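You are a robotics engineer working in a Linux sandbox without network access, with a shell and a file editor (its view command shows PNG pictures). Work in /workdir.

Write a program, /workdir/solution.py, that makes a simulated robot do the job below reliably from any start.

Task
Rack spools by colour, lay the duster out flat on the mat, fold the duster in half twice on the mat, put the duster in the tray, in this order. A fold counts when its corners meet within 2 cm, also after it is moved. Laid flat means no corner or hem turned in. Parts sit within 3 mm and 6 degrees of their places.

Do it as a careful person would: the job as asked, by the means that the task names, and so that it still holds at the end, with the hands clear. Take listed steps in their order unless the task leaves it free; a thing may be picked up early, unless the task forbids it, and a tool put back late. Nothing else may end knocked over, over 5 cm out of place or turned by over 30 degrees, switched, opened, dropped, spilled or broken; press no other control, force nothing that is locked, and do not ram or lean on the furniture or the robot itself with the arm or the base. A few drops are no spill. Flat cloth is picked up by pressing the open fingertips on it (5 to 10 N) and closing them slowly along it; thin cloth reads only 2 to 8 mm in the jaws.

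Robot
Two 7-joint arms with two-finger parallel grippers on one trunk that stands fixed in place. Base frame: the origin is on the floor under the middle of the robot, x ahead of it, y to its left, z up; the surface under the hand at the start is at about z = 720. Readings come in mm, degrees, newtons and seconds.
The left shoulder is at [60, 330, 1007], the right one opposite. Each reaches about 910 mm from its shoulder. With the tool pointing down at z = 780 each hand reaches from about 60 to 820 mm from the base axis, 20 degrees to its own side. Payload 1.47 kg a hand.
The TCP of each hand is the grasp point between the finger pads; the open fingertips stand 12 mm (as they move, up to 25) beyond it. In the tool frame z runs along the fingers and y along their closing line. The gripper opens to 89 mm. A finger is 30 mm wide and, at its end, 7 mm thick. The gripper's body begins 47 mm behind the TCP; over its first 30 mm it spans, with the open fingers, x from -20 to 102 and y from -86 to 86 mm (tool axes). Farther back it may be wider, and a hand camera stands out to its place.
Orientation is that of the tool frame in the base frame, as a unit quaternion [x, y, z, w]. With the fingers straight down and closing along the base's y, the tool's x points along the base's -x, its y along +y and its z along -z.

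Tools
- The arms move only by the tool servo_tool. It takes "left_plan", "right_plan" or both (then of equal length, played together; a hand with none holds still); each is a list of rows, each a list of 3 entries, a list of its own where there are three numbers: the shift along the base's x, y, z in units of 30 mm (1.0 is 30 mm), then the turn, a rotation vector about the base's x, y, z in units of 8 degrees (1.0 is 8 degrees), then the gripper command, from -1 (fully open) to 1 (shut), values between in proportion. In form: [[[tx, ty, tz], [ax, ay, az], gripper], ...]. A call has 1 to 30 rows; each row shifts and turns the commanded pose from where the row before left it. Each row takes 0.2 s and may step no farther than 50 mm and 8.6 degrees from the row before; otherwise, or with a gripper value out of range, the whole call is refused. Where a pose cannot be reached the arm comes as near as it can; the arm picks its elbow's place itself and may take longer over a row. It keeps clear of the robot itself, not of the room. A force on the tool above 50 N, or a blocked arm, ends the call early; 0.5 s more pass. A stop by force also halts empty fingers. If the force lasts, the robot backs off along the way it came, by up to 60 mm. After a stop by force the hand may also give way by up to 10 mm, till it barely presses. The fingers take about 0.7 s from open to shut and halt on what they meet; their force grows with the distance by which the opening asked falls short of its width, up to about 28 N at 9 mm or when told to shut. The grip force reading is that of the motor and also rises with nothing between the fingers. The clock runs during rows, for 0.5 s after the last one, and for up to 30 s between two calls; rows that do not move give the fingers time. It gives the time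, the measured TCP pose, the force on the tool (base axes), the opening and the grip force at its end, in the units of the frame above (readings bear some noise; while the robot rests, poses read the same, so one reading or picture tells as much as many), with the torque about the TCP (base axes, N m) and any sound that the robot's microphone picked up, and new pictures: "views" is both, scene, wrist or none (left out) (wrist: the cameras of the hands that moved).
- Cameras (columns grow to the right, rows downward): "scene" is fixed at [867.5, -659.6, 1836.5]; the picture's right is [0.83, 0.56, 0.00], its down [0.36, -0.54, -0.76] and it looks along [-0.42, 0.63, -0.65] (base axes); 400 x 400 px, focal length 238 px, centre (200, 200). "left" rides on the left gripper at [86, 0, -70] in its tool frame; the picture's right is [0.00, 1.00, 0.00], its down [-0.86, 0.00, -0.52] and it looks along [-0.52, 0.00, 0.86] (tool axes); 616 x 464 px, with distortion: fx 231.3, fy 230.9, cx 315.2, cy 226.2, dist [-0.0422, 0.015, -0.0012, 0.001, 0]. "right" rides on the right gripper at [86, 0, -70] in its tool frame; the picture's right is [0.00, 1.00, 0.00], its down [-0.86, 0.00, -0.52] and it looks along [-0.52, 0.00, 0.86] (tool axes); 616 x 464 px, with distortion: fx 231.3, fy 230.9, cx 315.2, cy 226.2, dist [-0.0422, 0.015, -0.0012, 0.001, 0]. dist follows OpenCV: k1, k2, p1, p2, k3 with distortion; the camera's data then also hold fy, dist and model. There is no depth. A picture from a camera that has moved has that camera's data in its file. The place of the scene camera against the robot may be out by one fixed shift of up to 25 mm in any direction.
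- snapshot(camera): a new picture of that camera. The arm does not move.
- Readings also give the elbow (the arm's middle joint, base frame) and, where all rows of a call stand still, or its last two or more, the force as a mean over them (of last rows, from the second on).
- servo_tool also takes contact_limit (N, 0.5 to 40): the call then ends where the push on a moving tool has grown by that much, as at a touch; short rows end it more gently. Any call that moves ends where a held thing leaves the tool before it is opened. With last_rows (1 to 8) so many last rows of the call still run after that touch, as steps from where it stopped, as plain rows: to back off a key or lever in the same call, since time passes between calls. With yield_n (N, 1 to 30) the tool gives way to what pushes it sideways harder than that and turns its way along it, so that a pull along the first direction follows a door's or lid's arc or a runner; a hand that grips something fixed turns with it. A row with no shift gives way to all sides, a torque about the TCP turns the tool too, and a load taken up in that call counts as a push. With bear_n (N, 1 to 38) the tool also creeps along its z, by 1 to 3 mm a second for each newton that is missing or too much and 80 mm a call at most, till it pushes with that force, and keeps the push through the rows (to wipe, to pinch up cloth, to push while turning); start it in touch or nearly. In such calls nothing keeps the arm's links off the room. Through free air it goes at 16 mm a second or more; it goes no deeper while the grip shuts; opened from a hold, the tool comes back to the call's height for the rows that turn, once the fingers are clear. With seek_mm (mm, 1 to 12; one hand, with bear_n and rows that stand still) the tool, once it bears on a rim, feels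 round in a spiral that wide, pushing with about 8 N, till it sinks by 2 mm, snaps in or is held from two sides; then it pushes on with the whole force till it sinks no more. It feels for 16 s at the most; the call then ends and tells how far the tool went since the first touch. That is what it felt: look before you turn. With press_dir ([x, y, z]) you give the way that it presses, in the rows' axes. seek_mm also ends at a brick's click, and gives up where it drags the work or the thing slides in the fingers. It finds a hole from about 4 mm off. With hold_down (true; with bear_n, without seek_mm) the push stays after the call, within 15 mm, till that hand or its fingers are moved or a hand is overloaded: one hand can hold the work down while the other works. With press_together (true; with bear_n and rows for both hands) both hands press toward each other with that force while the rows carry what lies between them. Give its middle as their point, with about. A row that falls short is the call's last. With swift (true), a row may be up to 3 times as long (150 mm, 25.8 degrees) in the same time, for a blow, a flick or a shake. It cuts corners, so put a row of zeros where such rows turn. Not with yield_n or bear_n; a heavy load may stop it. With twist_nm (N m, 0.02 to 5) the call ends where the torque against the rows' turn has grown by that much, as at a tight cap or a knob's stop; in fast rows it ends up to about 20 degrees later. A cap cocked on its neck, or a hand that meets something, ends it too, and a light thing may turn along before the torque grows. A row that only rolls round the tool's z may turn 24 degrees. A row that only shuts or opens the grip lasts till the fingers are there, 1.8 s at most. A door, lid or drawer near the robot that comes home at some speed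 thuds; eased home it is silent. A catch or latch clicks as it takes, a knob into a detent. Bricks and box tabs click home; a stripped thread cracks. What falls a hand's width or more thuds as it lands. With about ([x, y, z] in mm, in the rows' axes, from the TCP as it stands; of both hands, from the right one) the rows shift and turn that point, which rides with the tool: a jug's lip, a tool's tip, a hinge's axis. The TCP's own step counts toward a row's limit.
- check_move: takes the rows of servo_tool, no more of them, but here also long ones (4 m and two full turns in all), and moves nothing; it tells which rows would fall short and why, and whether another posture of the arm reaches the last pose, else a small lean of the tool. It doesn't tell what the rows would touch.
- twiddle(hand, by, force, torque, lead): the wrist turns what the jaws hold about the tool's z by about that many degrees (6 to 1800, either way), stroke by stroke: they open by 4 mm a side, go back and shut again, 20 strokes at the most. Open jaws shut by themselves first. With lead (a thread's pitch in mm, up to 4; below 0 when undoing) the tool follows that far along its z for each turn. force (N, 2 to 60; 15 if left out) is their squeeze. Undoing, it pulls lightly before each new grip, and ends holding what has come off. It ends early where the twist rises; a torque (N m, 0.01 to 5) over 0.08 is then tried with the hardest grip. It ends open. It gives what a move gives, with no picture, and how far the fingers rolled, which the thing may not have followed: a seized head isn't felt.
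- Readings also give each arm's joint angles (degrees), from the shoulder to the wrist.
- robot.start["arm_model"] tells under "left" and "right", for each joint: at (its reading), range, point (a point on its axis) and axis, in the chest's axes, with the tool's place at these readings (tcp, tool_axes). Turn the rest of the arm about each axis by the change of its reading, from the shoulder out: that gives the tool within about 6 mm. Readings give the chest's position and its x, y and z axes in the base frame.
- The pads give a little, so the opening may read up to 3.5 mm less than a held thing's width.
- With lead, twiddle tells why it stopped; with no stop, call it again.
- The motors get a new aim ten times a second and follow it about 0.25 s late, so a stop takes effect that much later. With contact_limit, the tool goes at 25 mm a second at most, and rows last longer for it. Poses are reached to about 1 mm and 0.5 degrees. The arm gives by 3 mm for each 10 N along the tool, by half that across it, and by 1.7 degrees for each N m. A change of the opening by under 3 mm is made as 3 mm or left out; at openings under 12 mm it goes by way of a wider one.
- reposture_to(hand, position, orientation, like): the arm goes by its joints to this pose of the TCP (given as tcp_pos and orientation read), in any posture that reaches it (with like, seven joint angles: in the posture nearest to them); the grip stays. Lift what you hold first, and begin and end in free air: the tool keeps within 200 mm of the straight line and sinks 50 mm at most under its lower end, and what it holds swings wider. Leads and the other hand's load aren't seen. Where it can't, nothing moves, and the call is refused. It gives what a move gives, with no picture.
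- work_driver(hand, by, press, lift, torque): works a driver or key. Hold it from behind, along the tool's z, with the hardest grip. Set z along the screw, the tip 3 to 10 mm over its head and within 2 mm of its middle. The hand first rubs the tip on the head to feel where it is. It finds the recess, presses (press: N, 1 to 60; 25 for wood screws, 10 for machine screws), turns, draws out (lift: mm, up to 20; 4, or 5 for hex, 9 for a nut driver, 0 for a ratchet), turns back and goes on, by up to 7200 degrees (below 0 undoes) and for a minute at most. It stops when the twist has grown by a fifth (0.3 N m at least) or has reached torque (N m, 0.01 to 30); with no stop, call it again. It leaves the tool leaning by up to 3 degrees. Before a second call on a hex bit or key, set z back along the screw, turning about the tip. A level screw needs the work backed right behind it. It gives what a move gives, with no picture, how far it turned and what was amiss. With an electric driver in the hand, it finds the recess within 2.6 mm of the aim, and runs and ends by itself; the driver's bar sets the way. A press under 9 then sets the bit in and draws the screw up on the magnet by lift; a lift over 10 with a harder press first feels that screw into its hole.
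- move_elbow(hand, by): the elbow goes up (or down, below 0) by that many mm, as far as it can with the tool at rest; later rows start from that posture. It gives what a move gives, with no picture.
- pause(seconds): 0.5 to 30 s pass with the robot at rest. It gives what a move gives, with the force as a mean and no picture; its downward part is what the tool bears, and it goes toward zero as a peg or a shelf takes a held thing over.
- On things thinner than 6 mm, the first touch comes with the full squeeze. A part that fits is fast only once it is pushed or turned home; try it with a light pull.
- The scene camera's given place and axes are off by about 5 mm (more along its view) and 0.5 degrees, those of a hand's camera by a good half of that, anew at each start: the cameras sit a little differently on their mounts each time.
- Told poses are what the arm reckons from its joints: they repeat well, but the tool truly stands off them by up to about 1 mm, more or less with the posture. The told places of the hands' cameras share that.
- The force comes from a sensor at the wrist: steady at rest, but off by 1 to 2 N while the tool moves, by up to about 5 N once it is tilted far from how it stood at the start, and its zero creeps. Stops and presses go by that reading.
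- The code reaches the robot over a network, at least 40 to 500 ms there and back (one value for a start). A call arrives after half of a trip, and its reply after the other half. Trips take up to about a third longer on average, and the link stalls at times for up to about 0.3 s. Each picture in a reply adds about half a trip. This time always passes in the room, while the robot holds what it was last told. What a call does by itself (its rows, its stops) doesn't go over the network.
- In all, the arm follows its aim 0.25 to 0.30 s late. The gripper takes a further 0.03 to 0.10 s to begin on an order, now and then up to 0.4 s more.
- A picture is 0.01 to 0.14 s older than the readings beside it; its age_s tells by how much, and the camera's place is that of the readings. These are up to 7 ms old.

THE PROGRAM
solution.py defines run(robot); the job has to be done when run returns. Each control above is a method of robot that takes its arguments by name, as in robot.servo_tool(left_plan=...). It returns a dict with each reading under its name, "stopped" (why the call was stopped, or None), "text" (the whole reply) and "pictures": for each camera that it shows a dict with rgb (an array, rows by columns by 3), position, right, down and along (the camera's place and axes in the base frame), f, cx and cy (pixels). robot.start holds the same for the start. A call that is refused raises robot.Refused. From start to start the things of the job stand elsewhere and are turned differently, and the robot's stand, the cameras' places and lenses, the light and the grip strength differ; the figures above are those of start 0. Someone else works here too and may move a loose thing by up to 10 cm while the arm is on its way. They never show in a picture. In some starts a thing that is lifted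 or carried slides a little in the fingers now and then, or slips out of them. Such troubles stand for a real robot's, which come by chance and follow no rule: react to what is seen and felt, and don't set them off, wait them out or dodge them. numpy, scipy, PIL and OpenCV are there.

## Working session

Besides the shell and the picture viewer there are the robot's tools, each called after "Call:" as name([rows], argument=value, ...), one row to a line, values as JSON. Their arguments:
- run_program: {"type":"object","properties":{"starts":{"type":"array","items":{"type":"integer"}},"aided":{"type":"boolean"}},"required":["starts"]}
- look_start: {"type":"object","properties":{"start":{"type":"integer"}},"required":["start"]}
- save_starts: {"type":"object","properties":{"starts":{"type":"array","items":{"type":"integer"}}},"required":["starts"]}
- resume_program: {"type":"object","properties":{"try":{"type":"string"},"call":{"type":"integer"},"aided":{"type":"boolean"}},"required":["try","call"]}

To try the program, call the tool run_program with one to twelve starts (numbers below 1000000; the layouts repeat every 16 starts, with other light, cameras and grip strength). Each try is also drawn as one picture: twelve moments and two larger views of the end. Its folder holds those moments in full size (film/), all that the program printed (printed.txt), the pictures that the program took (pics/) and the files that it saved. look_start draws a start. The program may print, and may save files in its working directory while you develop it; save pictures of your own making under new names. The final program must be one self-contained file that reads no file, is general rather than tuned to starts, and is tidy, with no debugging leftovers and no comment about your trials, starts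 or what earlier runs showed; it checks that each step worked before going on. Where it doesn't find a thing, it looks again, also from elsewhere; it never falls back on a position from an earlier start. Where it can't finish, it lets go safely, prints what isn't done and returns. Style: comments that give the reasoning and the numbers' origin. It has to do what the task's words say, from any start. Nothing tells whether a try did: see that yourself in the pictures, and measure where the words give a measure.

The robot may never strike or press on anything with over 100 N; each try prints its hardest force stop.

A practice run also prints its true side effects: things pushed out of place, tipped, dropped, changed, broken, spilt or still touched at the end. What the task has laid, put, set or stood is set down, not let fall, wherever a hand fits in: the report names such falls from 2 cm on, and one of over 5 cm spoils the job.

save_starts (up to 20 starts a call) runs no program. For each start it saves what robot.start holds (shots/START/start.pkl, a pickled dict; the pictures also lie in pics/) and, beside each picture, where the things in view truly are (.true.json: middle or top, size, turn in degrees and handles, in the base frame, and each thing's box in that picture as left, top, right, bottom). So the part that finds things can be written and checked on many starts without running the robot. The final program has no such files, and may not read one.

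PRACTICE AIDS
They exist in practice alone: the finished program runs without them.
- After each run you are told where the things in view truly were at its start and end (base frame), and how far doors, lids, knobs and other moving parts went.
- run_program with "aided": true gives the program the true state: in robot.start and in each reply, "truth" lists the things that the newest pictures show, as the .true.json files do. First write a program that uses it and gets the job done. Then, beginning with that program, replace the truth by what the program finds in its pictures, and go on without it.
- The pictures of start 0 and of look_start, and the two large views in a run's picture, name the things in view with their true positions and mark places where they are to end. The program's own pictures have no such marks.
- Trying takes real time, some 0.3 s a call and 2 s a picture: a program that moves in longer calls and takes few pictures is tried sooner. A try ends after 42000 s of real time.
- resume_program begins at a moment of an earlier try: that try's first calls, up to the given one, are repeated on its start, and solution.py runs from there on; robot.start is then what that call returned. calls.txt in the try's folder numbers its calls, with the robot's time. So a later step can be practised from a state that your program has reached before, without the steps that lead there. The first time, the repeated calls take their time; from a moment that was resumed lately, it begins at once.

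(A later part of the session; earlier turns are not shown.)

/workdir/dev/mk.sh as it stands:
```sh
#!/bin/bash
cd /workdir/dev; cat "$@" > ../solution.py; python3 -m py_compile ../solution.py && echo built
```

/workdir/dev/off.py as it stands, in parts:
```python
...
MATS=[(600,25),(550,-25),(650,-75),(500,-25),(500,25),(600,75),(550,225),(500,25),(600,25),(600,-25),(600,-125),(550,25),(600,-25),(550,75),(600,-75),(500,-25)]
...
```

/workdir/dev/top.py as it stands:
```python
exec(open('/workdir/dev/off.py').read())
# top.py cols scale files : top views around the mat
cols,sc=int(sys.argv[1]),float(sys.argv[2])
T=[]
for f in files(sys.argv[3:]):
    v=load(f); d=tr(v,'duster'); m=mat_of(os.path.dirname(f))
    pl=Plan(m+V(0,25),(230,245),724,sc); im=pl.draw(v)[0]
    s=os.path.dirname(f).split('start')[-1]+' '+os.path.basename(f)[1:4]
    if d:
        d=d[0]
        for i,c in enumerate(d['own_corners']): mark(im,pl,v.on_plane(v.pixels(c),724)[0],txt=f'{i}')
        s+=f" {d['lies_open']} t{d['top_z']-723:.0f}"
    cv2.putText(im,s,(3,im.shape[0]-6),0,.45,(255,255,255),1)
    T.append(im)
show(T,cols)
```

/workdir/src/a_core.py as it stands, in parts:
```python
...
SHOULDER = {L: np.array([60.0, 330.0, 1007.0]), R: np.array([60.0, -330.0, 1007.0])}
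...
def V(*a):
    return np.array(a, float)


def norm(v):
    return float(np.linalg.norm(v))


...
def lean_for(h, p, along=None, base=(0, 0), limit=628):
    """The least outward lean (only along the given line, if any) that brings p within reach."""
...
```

```bash
cd /workdir; grep -E "\* |TROUBLE|!" runs/126_start94/log.txt | cut -c1-200
```

```text
[3 t=446] * start z[1,19,10,11]
[14 t=473] * c3 in24 w48 gap3 g2.5 z[1,18,11,6]
[25 t=500] * c2 in26 w48 gap3 g1.1 z[1,18,10,6]
[36 t=530] * c1 in24 w48 gap14 g3.2 z[1,0,17,7]
[47 t=552] * c1 in18 w40 gap32 g2.2 z[1,0,17,7]
[58 t=578] * c3 in18 w40 gap8 g2.5 z[1,0,14,3]
[69 t=605] * c2 in20 w48 gap7 g2.2 z[1,1,18,9]
[80 t=630] * c1 in12 w30 gap26 g0.0 z[1,1,16,10]
[91 t=652] * c3 in12 w30 gap17 g1.1 z[1,1,16,9]
```

```bash
cd /workdir && python3 dev/top.py 4 1.25 126s94:17l,39r,62l,93l
```

```text
(no output)
```

View /workdir/dev/v/a.png

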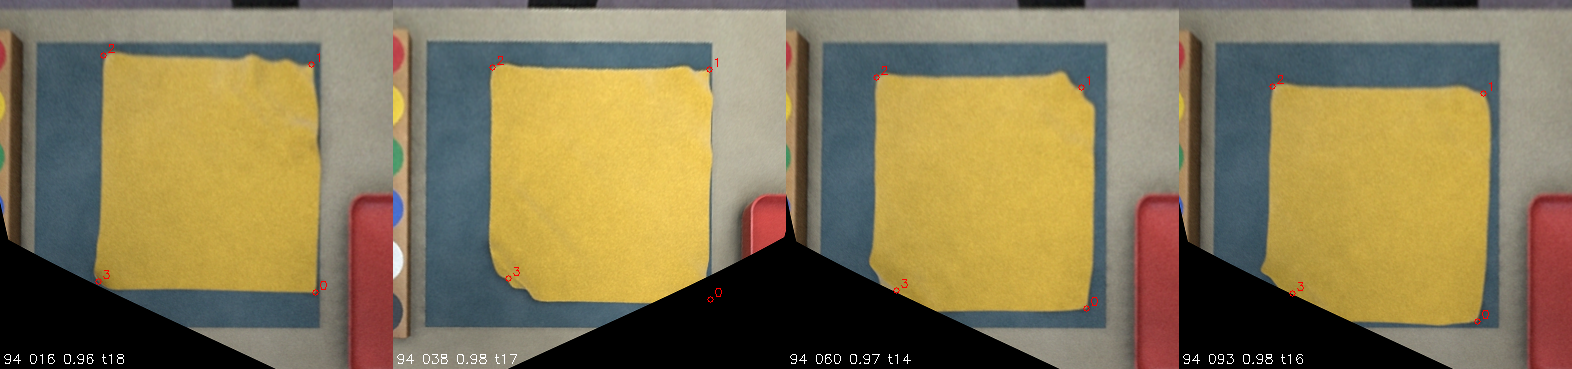

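```bash
cd /workdir
python3 - <<'P'
exec(open('/workdir/dev/off.py').read())
data=[(82,-6,7,(3,0)),(90,-6,7,(2,-13)),(89,-6,7,(4,1)),(80,-6,7,(7,7)),(81,-6,7,(-7,7)),(84,-6,7,(0,2)),(85,-6,7,(-3,13)),(86,-6,7,(1,9)),(88,-6,7,(-4,6)),(91,-6,7,(-8,7)),(87,-6,7,(-1,-3)),(83,-6,7,(0,2)),
(98,29,3,(18,-27)),(94,29,3,(6,-3)),(92,29,3,(3,-10)),(96,29,3,(2,-7)),(97,29,3,(1,-3)),(101,29,3,(0,-6)),(99,29,3,(2,-1)),(95,29,3,(1,5)),(93,29,3,(-2,-4)),(103,29,3,(-1,-2)),(82,29,7,(16,-17))]
for s,dx,u,e in data:
    m=V(*MATS[s%16]); p=m+V(dx,-92); l=lean_for(L,V(*p,757))
    print(s,m,dx,u,'dist',round(norm(p-SHOULDER[L][:2])),'lean',round(norm(l)),e,'rot',(e[0]-e[1])/4.2)
P
```

```text
82 [650. -75.] -6 7 dist 767 lean 16 (3, 0) rot 0.7142857142857143
90 [ 600. -125.] -6 7 dist 764 lean 16 (2, -13) rot 3.571428571428571
89 [600. -25.] -6 7 dist 696 lean 0 (4, 1) rot 0.7142857142857143
80 [600.  25.] -6 7 dist 665 lean 0 (7, 7) rot 0.0
81 [550. -25.] -6 7 dist 659 lean 0 (-7, 7) rot -3.333333333333333
84 [500.  25.] -6 7 dist 588 lean 0 (0, 2) rot -0.47619047619047616
85 [600.  75.] -6 7 dist 637 lean 0 (-3, 13) rot -3.8095238095238093
86 [550. 225.] -6 7 dist 523 lean 0 (1, 9) rot -1.9047619047619047
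88 [600.  25.] -6 7 dist 665 lean 0 (-4, 6) rot -2.380952380952381
91 [550.  25.] -6 7 dist 626 lean 0 (-8, 7) rot -3.571428571428571
87 [500.  25.] -6 7 dist 588 lean 0 (-1, -3) rot 0.47619047619047616
83 [500. -25.] -6 7 dist 623 lean 0 (0, 2) rot -0.47619047619047616
98 [650. -75.] 29 3 dist 794 lean 24 (18, -27) rot 10.714285714285714
94 [600. -75.] 29 3 dist 755 lean 14 (6, -3) rot 2.142857142857143
92 [600. -25.] 29 3 dist 724 lean 6 (3, -10) rot 3.095238095238095
96 [600.  25.] 29 3 dist 694 lean 0 (2, -7) rot 2.142857142857143
97 [550. -25.] 29 3 dist 685 lean 0 (1, -3) rot 0.9523809523809523
101 [600.  75.] 29 3 dist 666 lean 0 (0, -6) rot 1.4285714285714286
99 [500. -25.] 29 3 dist 648 lean 0 (2, -1) rot 0.7142857142857143
95 [500. -25.] 29 3 dist 648 lean 0 (1, 5) rot -0.9523809523809523
93 [550.  75.] 29 3 dist 624 lean 0 (-2, -4) rot 0.47619047619047616
103 [500.  25.] 29 3 dist 614 lean 0 (-1, -2) rot 0.23809523809523808
82 [650. -75.] 29 7 dist 794 lean 24 (16, -17) rot 7.857142857142857
```

```bash
cd /workdir; cat mk.sh; ls src dev dev/x; wc -l src/*; cat src/c_cloth.py
```

```text
#!/bin/bash
cd /workdir/src; cat a_core.py b_see.py $(ls c_*.py d_*.py e_*.py 2>/dev/null) z_dev.py "$@" > ../solution.py; python3 -m py_compile ../solution.py && echo built
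dev:
a_core_081.py
apx.py
ax.py
b1.py
b_see_090.py
b_see_096.py
base.py
c_cloth_056.py
c_cloth_065.py
c_cloth_070.py
c_cloth_071.py
c_cloth_072.py
c_cloth_081.py
c_cloth_085.py
c_cloth_086.py
c_cloth_087.py
c_cloth_088.py
c_cloth_089.py
c_cloth_090.py
c_cloth_096.py
c_cloth_099.py
c_cloth_119.py
c_cloth_122.py
ca.py
cr.py
crop.py
cu.py
cv.sh
e1.py
e13.py
e14.py
e15.py
e16.py
e17.py
e18.py
e19.py
e2.py
e20.py
e21.py
e22.py
e3.py
e4.py
e5.py
e6.py
e7.py
e8.py
e9.py
first.py
fo.py
k.sh
k0.py
kk.sh
km.py
kv.py
lf.py
lg.sh
mk.sh
mont.py
off.py
ol.py
pk.py
prim.py
r.sh
raw.py
rem.py
res.sh
res2.sh
s.sh
seq.sh
sm.py
t1.py
t2.py
t3.py
t4.py
t5.py
t6.py
t7.py
t8.py
t9.py
tk.py
top.py
tray.py
trl.py
v
vis.py
wc.py
wide.py
x
zoom.py

dev/x:
a1.py
b1.py
c1.py
c2.py
c3.py
c4.py
f1.py
k1.py
k2.py
p1.py
u1.py
u2.py
u3.py

src:
_res.py
a_core.py
b_see.py
c_bench.py
c_cloth.py
d_spool.py
r1.py
r10.py
r2.py
r3.py
r4.py
r5.py
r6.py
r7.py
r9.py
z_dev.py
   62 src/_res.py
  229 src/a_core.py
  200 src/b_see.py
  127 src/c_bench.py
  586 src/c_cloth.py
  399 src/d_spool.py
   14 src/r1.py
   10 src/r10.py
   24 src/r2.py
   27 src/r3.py
   30 src/r4.py
   24 src/r5.py
   28 src/r6.py
   13 src/r7.py
   22 src/r9.py
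   83 src/z_dev.py
 1878 total


# The duster's hems, long and short, as the cameras see them when it lies flat.
HEMS = np.array([291.0, 273.0])

Stroke = namedtuple("Stroke", "start end yaw slant skim", defaults=(V(0, 0), V(0, 0)))


class Duster:
    def __init__(self, arms, mat):
        self.arms, self.mat = arms, V(*mat[:2])
        self.tray, self.hems = None, HEMS
        self.folded, self.bias = False, True

    def held(self, h):
        return self.arms.asked[h] == 0 and 1.75 < self.arms.gap(h) < 14

    def rise(self, *hands):
        arms = self.arms
        low = [h for h in hands if arms.pos(h)[2] < 825]
        if low:
            arms.move({h: dict(z=835, lean=lean_for(h, V(*arms.pos(h)[:2], 835), base=arms.yaw_lean(h)[1], limit=638)) for h in low})

    def survey(self, tag=""):
        self.rise(L, R)
        views = []
        for x, z, yaw in ((-55, 1070, 25), (60, 1020, 155)):
            views += look_from(self.arms, {h: (*(self.mat + V(x, 26 + 155 * SIDE[h])), z, yaw * SIDE[h]) for h in HANDS})
        o = Outline(views, self.mat)
        say_cloth("LOOK " + tag, o)  # dev
        return o

    def pinch_aim(self, h, xy, z, yaw, w):
        """Both fingertips must bear, so the hand leans only square to their closing line: to reach, or to lift its camera off the rack."""
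        lean = lean_for(h, V(*xy, 750), along=direction(yaw), limit=634)
        leans = [lean - direction(yaw) * more for more in (0, 10, 20)]
        return tips_at(xy, z, yaw, next((a for a in leans if self.arms.room(**tips_at(xy, MAT_Z, yaw, a, w)) > 8), lean), w)

    def can_pinch(self, h, xy, yaw, w):
        """Within reach, with room for the hand and no finger on the tray's rim."""
        aim = self.pinch_aim(h, xy, MAT_Z, yaw, w)
        fingers = from_tray(self.tray, [xy + direction(yaw) * a + direction(yaw + 90) * b for a in (-15, 15) for b in (-w / 2 - 8, 0, w / 2 + 8)])
        return (yaw_room(h, yaw, xy) > 5 and -40 < aim["lean"] @ direction(yaw) < 19 and (fingers.max() < 102 or fingers.min() > 118)
                and self.arms.room(**aim) > 3 and all(stretch_of(h, aim["p"] + V(0, 0, up), aim["lean"]) < 644 for up in (0, 60)))

    def pinch_yaw(self, h, xy, best, w, slack=24):
        """The yaw nearest to the best one at which the hand can pinch here; None if there is none."""
        yaws = (wind(h, best + off, xy) for off in sorted(range(-slack, slack + 1, 12), key=abs))
        return next((yaw for yaw in yaws if self.can_pinch(h, xy, yaw, w)), None)

    def nip(self, spots, w):
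        """spots: hand -> (xy, yaw). Presses the open fingertips on the cloth and shuts them slowly. Gives the hands that caught none."""
        arms = self.arms
        def aims(height):
            return {h: self.pinch_aim(h, xy, MAT_Z + height, yaw, w) for h, (xy, yaw) in spots.items()}
        still = {h: {} for h in spots}
        if any(arms.pos(h)[2] > 800 for h in spots):
            arms.travel(aims(85))
        else:
            arms.move({h: dict(d=V(0, 0, 15)) for h in spots}, {h: dict(w=w) for h in spots}, may_stop=True)
        arms.move(aims(26))
        arms.move(aims(2), step=5, contact_limit=12, may_stop=True)
        for _ in range(3):
            arms.move(still | {"rows": 3}, bear_n=7)
            arms.move(still, {h: dict(w=min(arms.asked[h], 18)) for h in spots} | {"rows": 3}, {h: dict(w=0) for h in spots}, bear_n=7, may_stop=True)
            if all(arms.gap(h) < 14 for h in spots):
                break
        say(f"pinch w{w}", spots)  # dev
        return [h for h in spots if not self.held(h)]

    def pinch(self, h, xy, best_yaw, w, onward, slack=24):
        """After a miss, tries again a little farther on and wider. Gives the yaw."""
        for k in range(3):
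            spot, wide = xy + onward * k, min(w + 5 * k, 84)
            yaw = self.pinch_yaw(h, spot, best_yaw, wide, slack)
            if yaw is None:
                raise Trouble("the hand can't get at the duster")
            if not self.nip({h: (spot, yaw)}, wide):
                return yaw
        raise Trouble("the fingers found no cloth")

    def carry(self, *legs, **options):
        hands = [h for h in HANDS if any(h in leg for leg in legs) and self.arms.asked[h] == 0]
        self.arms.move(*legs, **options)
        if any(self.arms.gap(h) < 0.8 for h in hands):
            raise Trouble("the duster slipped")

    def hold_at(self, h, xy, height, yaw, w=0):
        """The aim for the fingertips at this height over the mat, leaning only as far as the reach needs."""
        return tips_at(xy, MAT_Z + height, yaw, lean_for(h, V(*xy, MAT_Z + height + 26)), w)

    def let_go(self, *hands):
        dip = {h: 20 * abs(self.arms.rot(h).as_matrix()[2, 1]) for h in hands}
        self.arms.move({h: dict(w=40, d=V(0, 0, dip[h])) for h in hands} | {"rows": 3}, {h: {} for h in hands},
                       {h: dict(d=V(0, 0, 40 * (self.arms.pos(h)[2] < 900))) for h in hands} | {"step": 15}, may_stop=True)
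        self.rise(*hands)

    @staticmethod
    def arc(length):
        """(run, height) points that lay a hanging length down so that its end trails and nothing piles up."""
        return [(length * (np.sin(a) + 0.06 * a), 5 + length * np.cos(a) * (1 - 0.25 * np.sin(2 * a))) for a in np.radians(np.arange(0, 91, 15))]

    def tauten(self, most, back, force=2.5):
        """Draws the hands apart, to the given span at most, until the cloth pulls; then gives some slack again. Gives the taut span."""
        arms = self.arms
        apart = (arms.tips(L) - arms.tips(R)) * [1, 1, 0]
        u, more = unit(apart), max(most - norm(apart), 20)
        self.carry({h: dict(d=u * SIDE[h] * more / 2) for h in HANDS} | {"step": 2.5}, contact_limit=force, may_stop=True)
        say("taut", HANDS)  # dev
        self.carry({h: dict(d=-u * SIDE[h] * back / 2) for h in HANDS})
        return norm((arms.tips(L) - arms.tips(R))[:2]) + back

    def glance(self, h, tag=""):
        """The outline as one hand sees it while the other keeps hold."""
        self.rise(h)
        p = V(*(self.mat + V(-70, 70 * SIDE[h])), 1030)
        self.arms.travel({h: dict(p=p, yaw=0, lean=lean_for(h, p), w=OPEN)}, {h: {}, "rows": 2}, views="wrist")
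        self.arms.tidy(h)
        o = Outline([self.arms.view(h)], self.mat)
        say_cloth(tag, o)  # dev
        return o

    def drag(self, strokes):
        """strokes: hand -> Stroke. Shut fingertips press lightly and take the top layer along; they slip once it is taut."""
        arms = self.arms

        def aim(h, height):
            s = strokes[h]
            farthest = max((s.start - s.slant * 25, s.end + s.skim), key=lambda q: norm(q - SHOULDER[h][:2]))
            lean = lean_for(h, V(*farthest, 750), limit=630)
            edge = direction(s.yaw) * np.clip(2 * lean @ direction(s.yaw), -13, 13)
            return tips_at(s.start + edge - s.slant * min(height, 25), MAT_Z + height, s.yaw, lean, 0)
        still = {h: {} for h in strokes}
        arms.travel({h: aim(h, 90) for h in strokes})
        arms.move({h: aim(h, 25) for h in strokes})
        arms.move({h: aim(h, 2) for h in strokes}, step=5, contact_limit=12, may_stop=True)
        arms.move(still | {"rows": 3}, bear_n=3)
        arms.move({h: dict(d=V(*(s.end - s.start), 0)) for h, s in strokes.items()}, step=5, bear_n=3, contact_limit=15, may_stop=True)
        say("drag", strokes)  # dev
        if any(norm(s.skim) for s in strokes.values()):
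            arms.move({h: dict(d=V(0, 0, 4)) for h in strokes}, still, {h: dict(d=V(*s.skim, 0)) for h, s in strokes.items()}, still,
                      {h: dict(d=V(0, 0, -3)) for h in strokes}, step=5, may_stop=True)
            arms.move(still | {"rows": 4}, bear_n=7)
        arms.move({h: dict(d=V(0, 0, 90)) for h in strokes})

    def park(self, h):
        self.rise(h)
        p = V(self.mat[0] - 120, SIDE[h] * max(SIDE[h] * self.mat[1] + 400, 250), 1000)
        self.arms.travel({h: dict(p=p, yaw=90 * SIDE[h], lean=(0, 0), w=OPEN)})
        self.arms.tidy(h)

    def search(self):
        """Finds the duster anywhere on the bench, and gives its outline from straight above."""
        self.park(R)
        self.rise(L)
        try:
            self.tray = find_tray(self.arms, self.mat)
        except Trouble:
            if self.tray is None:
                raise
        for place in ((-60, 180), (-60, -50), (-60, 400), (80, 120)):
            try:
                o = Outline([look_down(self.arms, self.mat + place, 1100)], self.mat, TABLE_Z + 2)
                for back, z in ((0, 930), (40, 1030), (80, 1110))[int(o.area > 30000):]:
                    o = Outline([look_down(self.arms, o.centre - V(0, back), z)], self.mat, TABLE_Z + 2)
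                    if o.whole:
                        break
                say_cloth("found", o)  # dev
                return o
            except Trouble:
                pass
        raise Trouble("the duster is not in sight")

    def corner_yaw(self, tip, inward):
        """The left hand's yaw for a pinch that closes across this corner; None if it can't get there."""
        return self.pinch_yaw(L, tip + inward * 21, heading(inward), 50)

    def take_tip(self, h, tip, inward):
        self.pinch(h, tip + inward * 21, heading(inward), 40, inward * 6)

    def take_hold(self, o):
        """The left hand takes a corner or, where none lies free, the top layer. True if it is a corner."""
        def cost(c):
            wrong = o.area > 0.6 * HEMS.prod() and ((c - o.centre).prod() > 0) != self.bias
            return 100 * wrong + 500 * (self.corner_yaw(c, o.wedge(c, 26)[0]) is None)
        tip, inward = o.best_corner(cost)
        say(f"corner {tip.round()} out {heading(-inward):.0f}")  # dev
        if not self.folded and self.corner_yaw(tip, inward) is not None:
            self.take_tip(L, *self.draw_out(tip, inward))
            return True
        tip = o.corners()[0]
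        inward = unit(o.centre - tip)
        self.pinch(L, tip + inward * 50 if self.folded else o.centre, heading(inward), 56, inward * 8, 180)
        self.folded = False
        return False

    def draw_out(self, tip, inward):
        """Slides a corner clear of the heap, so that the pinch takes no other layer with it. Gives the corner anew."""
        end = tip - inward * 45
        if from_tray(self.tray, end) < 135 or not all(end - self.mat > (-215, -160)) or end[0] > self.mat[0] + 200:
            return tip, inward
        self.drag({L: Stroke(tip + inward * 14, end, self.corner_yaw(tip, inward))})
        o = Outline([look_down(self.arms, tip, 930)], self.mat, TABLE_Z + 2)
        tip = o.sharpen(max(o.rim, key=lambda c: -c @ inward - 0.3 * norm(c - end)))
        return tip, o.wedge(tip, 26)[0]

    def shake(self, hands, *ways):
        """Shakes out the folds that lock each other in the hanging cloth: quick jerks, then swings at its own pace of 0.8 s."""
        jerks, swings = (70, -140, 140, -140, 140, -140, 70), (70, -70, -70, 70) * 3
        steps = [way * s for way in ways for s in jerks] + [ways[0] * s for s in swings]
        self.carry(*[{h: dict(d=V(*d, 0)) for h in hands} for d in steps], step=149, swift=True)
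        self.carry({h: {} for h in hands} | {"rows": 8})

    def trail(self):
        """Hangs the duster from the left hand and trails it over the mat; gives the far tip, which then is a corner, and the way in."""
        arms, mat = self.arms, self.mat
        hang = V(470, mat[1] + 20)
        lean = lean_for(L, V(*hang + (70, -70), MAT_Z + 456))
        self.carry({L: dict(d=V(0, 0, 48)), "step": 20}, {L: self.hold_at(L, arms.tips(L)[:2] * 0.6 + hang * 0.4, 300, arms.yaw_lean(L)[0])},
                   {L: tips_at(hang, MAT_Z + 430, 270, lean, 0)})
        self.shake([L], V(1, 0), V(0, 1))
        start = mat + V(-70, -100)
        self.carry({L: self.hold_at(L, start, 400, 270)}, *[{L: self.hold_at(L, start + V(0, run), height, 270)} for run, height in self.arc(350)], step=30)
        o = self.glance(R, "trail")
        held = arms.tips(L)[:2]
        tip = max(o.polygon, key=lambda c: norm(c - held) - 0.3 * max(o.wedge(c, 25)[1], 100))
        say(f"tip {tip.round()} angle {o.wedge(tip)[1]:.0f} length {norm(tip - held):.0f}")  # dev
        return tip, o.wedge(tip)[0]

    def double(self, o):
        """Takes two opposite corners, draws them apart and lays the duster down as a triangle; the left hand keeps hold."""
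        arms, mat = self.arms, self.mat
        tries, swapped, least = 2 * self.take_hold(o), False, 378

        def both(x, height):
            return {h: self.hold_at(h, mat + V(x, 35 + SIDE[h] * (span - 25) / 2), height, 270 if h == L else -90) for h in HANDS}
        for _ in range(8):
            self.park(R)
            tip, inward = self.trail()
            if not tries or norm(tip - arms.tips(L)[:2]) < (205 if swapped else 300):
                self.let_go(L)
                self.park(R)
                self.take_tip(L, tip, inward)
                tries, swapped = 2, True
                continue
            self.pinch(R, tip + inward * 22, heading(-inward), 56, inward * 8)
            span = norm((arms.tips(L) - arms.tips(R))[:2]) + 10
            self.carry({h: dict(d=V(0, -SIDE[h] * 7, 40)) for h in HANDS} | {"step": 20}, both(min(520 - mat[0], 0), 250), step=30)
            for force in (2.5, 5):
                span = self.tauten(400, 25, force)
                say(f"span {span:.0f}")  # dev
                self.shake(HANDS, V(1, 0))
                if span > least:
                    self.bias = span > 383
                    self.carry(both(120, 260), *[both(80 - run, height) for run, height in self.arc(195)], step=30)
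< truncated lines 399-459 >
...wedge(right)[0])

    def unpinch(self, *hands):
        """Opens the fingers while they press down, so that they draw the pinched ridge flat again."""
        self.arms.move({h: {} for h in hands} | {"rows": 3}, bear_n=5)
        self.arms.move(*[{h: dict(w=w, d=V(0, 0, -2.25)) for h in hands} | {"rows": rows} for w, rows in ((36, 4), (50, 3))], may_stop=True)
        say("unpinch", HANDS)  # dev
        self.arms.move({h: dict(d=V(0, 0, 90)) for h in hands}, may_stop=True)

    def stroke(self, corner, tip, inward, shift, depth=10, under=False):
        """The stroke that takes a corner's tip by this shift, as an entry for drag."""
        h, start = R if corner < 2 else L, tip + inward * (depth + 4 * under)
        end = self.mat + np.clip(start + shift - inward * 10 * under - self.mat, (-170, -160), 168)
        return {h: Stroke(start, end, wind(h, heading(inward) + (90 if corner % 2 else -90), start), inward * under)}

    def bend_back(self, h, tip, inward):
        """Clamps a standing tip, peels its corner up and bends the tip the other way."""
        arms = self.arms
        turn = wrap(-90 * SIDE[h] - heading(inward))

        def at(run, height, part, w=0):
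            xy, yaw = tip + inward * run, 180 * SIDE[h] - turn * (1 - part)
            lean = lean_for(h, V(*xy, MAT_Z + height + 26), direction(yaw), direction(heading(inward) + turn * part) * 68 * part, 634)
            return {h: tips_at(xy + direction(yaw) * np.clip(lean @ direction(yaw), -7, 7), MAT_Z + height, yaw, lean, w)}
        arms.travel(at(0, 85, 0, 36))
        arms.move(at(0, 25, 0, 36))
        arms.move(at(0, 3.2, 0, 36), at(0, 3.2, 0) | {"rows": 4}, {h: {}, "rows": 3}, step=8)
        say("clamp", [h])  # dev
        if arms.gap(h) > 0.6:
            peel = [at(120 * (1 - np.cos(np.radians(a))), 3 + 105 * np.sin(np.radians(a)), a / 90) for a in range(15, 91, 15)]
            arms.move(*peel, {h: {}, "rows": 2}, *peel[-2::-1], at(-4, 14, 0), step=15, turn=6, may_stop=True)
        arms.move({h: dict(w=30)}, {h: {}}, {h: dict(d=V(0, 0, 90))}, may_stop=True)

    def smooth(self):
        """Works on the corners until the duster lies flat in the mat's middle. Gives its corners."""
        done, faults, bent, turned, under, rolled = [], [], [0] * 4, [0] * 4, {1}, 1
        for k in range(16):
            o = self.survey(f"smooth {k}")
            if o.area < 0.55 * HEMS.prod():
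                break
            (q, gaps, dent), tips = o.frame(), o.tips()
            lifts, angles = V(*map(o.lift, tips)), [o.wedge(tip, 16)[1] for tip in tips]
            sides = np.linalg.norm(q - np.roll(q, -1, 0), axis=1)
            hems = HEMS if sides[0] + sides[2] > sides[1] + sides[3] else HEMS[::-1]
            home = self.mat + V(0, 160 - hems[1] / 2) + SQUARE * (hems / 2 + 2)
            off, skew = home.mean(0) - o.centre, norm(q[2] - q[0]) - norm(q[3] - q[1])
            placed = abs(q - self.mat).max() < 178 and q[:, 1].min() > self.mat[1] - 150
            fault = max(dent, gaps.max() - 2, (np.tile(hems, 2) - sides).max() / 2, lifts.max() - 7, abs(skew) / 2.4)
            say(f"sides {sides.round()} dent {dent:.0f} gaps {gaps.round()} lifts {lifts.round()} angles {np.round(angles)} skew {skew:.0f} off {off.round()} fault {fault:.1f}")  # dev
            if placed and fault < np.clip(3.5 + 0.5 * k, 5, 8):
                self.hems = hems
                return q
            faults.append(fault)
            if k > 8 and min(faults[-6:]) > 0.8 * min(faults[:-6]):
                break
            axes = unit(V(np.sum(SQUARE * hems * tips), np.sum((SQUARE * hems)[:, ::-1] * (-1, 1) * tips)))
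            axes = np.array([axes, perp(axes)])
            nearly = o.area > 0.92 * HEMS.prod()
            standing = [i for i in range(4) if nearly and lifts[i] + gaps[i] / 2 > 12 and lifts[i] > 7 and gaps[i] < 20 and bent[i] < 2]
            blunt = [i for i in range(4) if gaps[i] > 12 and (angles[i] > 150 or angles[i] > 118 and nearly and lifts[i] < 5)]
            if rolled is None and standing and fault < 20:
                i = max(standing, key=lambda i: lifts[i])
                bent[i] += 1
                say(f"pair bend{i}")  # dev
                self.bend_back(R if i < 2 else L, tips[i], -unit(SQUARE[i] @ axes))
            elif rolled is None and blunt:
                rolled = i = blunt[k % len(blunt)]
                inward, on_top = -unit(SQUARE[i] @ axes), (gaps[i] > 25) != turned[i] % 2
                under.add(i)
                turned[i] += 1
                say(f"pair {'sweep' if on_top else 'roll'}{i}")  # dev
                if on_top:
                    self.drag(self.stroke(i, tips[i], inward, -inward * min(1.6 * gaps[i], 100), min(0.7 * gaps[i], 45)))
                else:
                    self.drag(self.stroke(i, q[i] + inward * gaps[i], inward, inward * np.clip(2 * gaps[i] + 5, 32, 70), 25))
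            else:
                moves = (np.maximum(hems / 2 + 4 - SQUARE * ((tips - tips.mean(0)) @ axes.T), 0) * SQUARE) @ axes
                need = np.linalg.norm(moves, axis=1) + 500 * (np.arange(4) == rolled)
                pair = max(((0, 2), (1, 3)), key=lambda p: need[list(p)].sum() * (0.5 if [p] == done[-1:] else 1))
                if (norm(off) > 45 or (not placed and fault < 8)) and rolled is None and set(done[-2:]) != {(0, 3), (1, 2)}:
                    pair, moves = next(p for p in ((0, 3), (1, 2))[::1 if off[0] < 0 else -1] if [p] != done[-1:]), home - tips
                done.append(pair)
                say("pair " + "".join(f"{i}" + "un" * (i in under) for i in pair))  # dev
                first, second = (self.stroke(i, tips[i], o.wedge(tips[i], 26)[0], moves[i], under=i in under) for i in pair)
                self.drag(first | second)
                rolled = None
        raise Trouble("the duster does not come flat")

    def sweep_off(self, h, way):
        """Lets go of a crease and slides off it, so that the fingers take no cloth up with them."""
        xy, yaw = self.arms.tips(h)[:2] + way * 35, self.arms.yaw_lean(h)[0]
        self.arms.move({h: dict(w=30)}, {h: {}}, *[{h: self.hold_at(h, xy, height, yaw, 30)} for height in (8, 88)], step=15, may_stop=True)

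    def take_middles(self, q):
        """Pinches the middles of the side hems. A miss may have dragged the hem, so that hand looks again."""
        missed, across = HANDS, perp(unit(q[1] - q[0] + q[2] - q[3]))
        for k in range(3):
            spots = {}
            for h in missed:
                if k:
                    self.let_go(h)
                near, far = (self.glance(h, "missed").corners() if k else q)[[3, 2] if h == L else [0, 1]]
                xy = (near + far) / 2 - across * SIDE[h] * 14
                spots[h] = xy, wind(h, heading(across * SIDE[h]), xy)
            missed = self.nip(spots, 56 + 3 * k)
            if not missed:
                return
        raise Trouble("the fingers do not catch a hem")

    def fold_once(self, q):
        arms = self.arms
        self.take_middles(q)
        self.folded = True
        half = self.hems[0] / 2 + 2.5
        span = norm((arms.tips(L) - arms.tips(R))[:2])

        def both(run, height):
            return {h: self.hold_at(h, self.mat + V(run - 195, 33 + SIDE[h] * span / 2), height, 90 * SIDE[h]) for h in HANDS}
        self.carry({h: dict(d=V(0, 0, 50)) for h in HANDS}, {h: self.hold_at(h, arms.tips(h)[:2], half + 5, arms.yaw_lean(h)[0]) for h in HANDS},
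                   both(0, half + 5), {h: {} for h in HANDS} | {"rows": 5}, step=20)
        angles = np.radians(np.arange(15, 91, 15))
        self.carry(*[both((half - 23) * np.sin(a) + 25 * a, 8 + (half - 23) * np.cos(a)) for a in angles], both(half + 76, 8) | {"step": 15}, step=20)
        self.sweep_off(R, V(1, 0))
        o = self.glance(R, "fold 1")
        q = o.corners()
        depth = np.ptp(o.rim[abs(o.rim[:, 1] - q[0][1] - 45) < 25] @ perp(unit(q[3] - q[0])))
        say(f"width {norm(q[3] - q[0]):.0f} depth {depth:.0f} right {norm(q[1] - q[0]):.0f}")  # dev
        if abs(norm(q[3] - q[0]) - self.hems[1]) > 15 or abs(depth - half) > 9:
            raise Trouble("the first fold is askew")
        return q[0], q[3]

    def fold_again(self, right, left):
        arms = self.arms
        v = unit(left - right)
        u = -perp(v)
        grip, yaw = arms.tips(L)[:2], arms.yaw_lean(L)[0]
        radius = (grip - (left + right) / 2) @ v + 2.5
        turn = []
        for deg in range(15, 181, 15):
            c, s = direction(deg)
            xy = grip + v * radius * (c - 1) + u * (3 * deg / 180 - radius * s * np.cos(np.radians(25)))
            turn.append({L: self.hold_at(L, xy, 8 + radius * s * np.sin(np.radians(25)), yaw + deg)})
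        self.park(R)
        self.carry(*turn, step=20, turn=6)
        self.sweep_off(L, u)

    def packet(self, xy):
        """Looks at the twice folded duster about this spot."""
        self.rise(L)
        o = Outline([look_down(self.arms, xy, 950)], self.mat, MAT_Z + 4)
        if norm(o.centre - xy) > 45:
            o = Outline([look_down(self.arms, o.centre, 950)], self.mat, MAT_Z + 4)
        say_cloth(f"packet {o.area / (HEMS.prod() / 4):.2f}", o)  # dev
        if not 0.86 < o.area / (HEMS.prod() / 4) < 1.14:
            raise Trouble("the duster is not folded in four")
        short, size = o.layers()
        over = size - self.hems[::-1] / 2
        tip = o.corners()[0]
        both = Outline(o.views + look_from(self.arms, {L: (*(tip + unit(o.centre - tip) * 130), 880, 225)}), self.mat, MAT_Z + 1.5)
        say(f"layers {short} over {over.round(1)} high {both.lift(tip):.0f}")  # dev
        return o, short, over

    def pat(self, xy, yaw):
        """Presses down the ridge that the pinch has left."""
        self.arms.travel({L: self.pinch_aim(L, xy, MAT_Z + 70, yaw, 0)})
        self.arms.move({L: self.pinch_aim(L, xy, MAT_Z + 10, yaw, 0)}, step=10)
        self.arms.move({L: {}, "rows": 8}, bear_n=8)
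        self.arms.move({L: dict(d=V(0, 0, 90))})

    def even(self, o, short):
        """Strokes the packet's top layer out to the corners below it, and irons its tip."""
        q = o.corners()
        u, v = unit(q[1] - q[0]), unit(q[3] - q[0])
        shift = -(short[0] + 2) * v - short[1] * u
        start = q[0] - shift + (u + v) * 24
        self.drag({L: Stroke(start, start + shift, wind(L, heading(u + v) + 90, start), skim=-(u + v) * 18)})

    def carry_to_tray(self, o):
        """Gives where the packet then lies."""
        arms, q = self.arms, o.corners()
        way, axes = unit(q[2] - q[0]), np.array([direction(self.tray[2]), direction(self.tray[2] + 90)])
        spot = q[2] - way * 11
        yaw = self.pinch(L, spot, heading(-way), 60, -way * 3, 12)
        peek('packet pinched')  # dev
        route = [(self.tray[:2] + V(x, y) @ axes, height, roll) for x, y, height, roll in ((-30, -130, 40, 35), (15, 30, 40, 35), (25, 76, 16, 14), (66, 62, 5, 0))]
        route = [(spot + way * 25, 35, 10)] + [stop for stop in route[:2] if stop[0][1] > spot[1] + 30] + route[2:]
        try:
            self.carry(*[{L: tips_at(xy, MAT_Z + height, yaw, lean_for(L, V(*xy, 750 + height), base=perp(way) * roll, limit=634), 0)}
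                         for xy, height, roll in route], step=10)
        except Trouble:
            xy = arms.tips(L)[:2] - way * 80
            self.let_go(L)
            return xy
        peek('packet carried')  # dev
        self.let_go(L)
        peek('packet released')  # dev
        if self.can_pinch(L, route[-1][0] - way * 10, yaw, 0):
            self.pat(route[-1][0] - way * 10, yaw)
        return self.tray[:2]

    def feel(self, o):
        """Presses on the packet along its diagonal; gives the fingertips' heights."""
        arms, q = self.arms, o.corners()
        way, heights = unit(q[2] - q[0]), []
        yaw = wind(L, heading(way) + 90, q[0])
        arms.travel({L: self.pinch_aim(L, q[0] + way * 75, MAT_Z + 70, yaw, 0)})
        for inset in (75, 40, 26, 12):
            arms.move(*[{L: self.pinch_aim(L, q[0] + way * inset, MAT_Z + height, yaw, 0)} for height in (30, 9)], step=15)
            arms.move({L: {}, "rows": 10}, bear_n=6)
            heights.append(arms.tips(L)[2] - MAT_Z + 0.3 * (arms.force(L)[2] - 6))
            arms.move({L: dict(d=V(0, 0, 25))})
        say(f"* feel {heights[0]:.1f} {(V(*heights[1:]) - heights[0]).round(1)} lean {norm(arms.yaw_lean(L)[1]):.0f}")  # dev
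        return heights

    def stow(self):
        xy, strokes = self.mat + V(-30, -35), 2
        for _ in range(7):
            self.tray = find_tray(self.arms, self.mat)
            o, short, over = self.packet(xy)
            xy, stowed = o.centre, from_tray(self.tray, o.rim).max() < 108
            say(f"stowed {stowed}")  # dev
            if norm(short) > 9 and strokes and not stowed:
                strokes -= 1
                self.even(o, short)
            elif norm(short) > 18 or not -3 < over[0] < 9 or over[1] > 11.5:
                raise Trouble("the corners do not meet")
            elif stowed:
                self.feel(o)
                self.packet(xy)  # dev
                return
            else:
                self.feel(o)
                xy, strokes = self.carry_to_tray(o), 2
        raise Trouble("the duster does not go into the tray")

    def put_aside(self):
        """After trouble: lowers what the hands still hold onto the mat, lets go, and brings both hands up."""
        arms = self.arms
        high = [h for h in HANDS if arms.asked[h] == 0 and arms.gap(h) > 0.8 and arms.tips(h)[2] > MAT_Z + 25]
        low = [h for h in HANDS if arms.pos(h)[2] < 825 or arms.asked[h] == 0]
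        with suppress(Trouble):
            if high:
                arms.move({h: self.hold_at(h, self.mat + V(-50, 20 + 120 * SIDE[h]), 15, arms.yaw_lean(h)[0]) for h in high}, step=20, may_stop=True)
        with suppress(Trouble):
            if low:
                self.let_go(*low)
        arms.withdraw()

    def fold_and_stow(self, attempts=10):
        """True once the duster is seen folded in the tray. After any trouble it starts anew from how the duster then lies."""
        relaid = False
        for _ in range(attempts):
            try:
                o = self.search()
                relaid = not relaid and self.bias and not self.folded and o.area > 0.8 * HEMS.prod()
                if relaid:
                    say("* relay")  # dev
                    self.take_far_corners(o)
                else:
                    self.double(o)
                    self.take_apex()
                self.spread()
                q = self.smooth()
                say("FLAT")  # dev
                self.fold_again(*self.fold_once(q))
                self.stow()
                return True
            except Trouble as trouble:
                say("TROUBLE " + str(trouble), HANDS)  # dev
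                self.put_aside()
        return False
```

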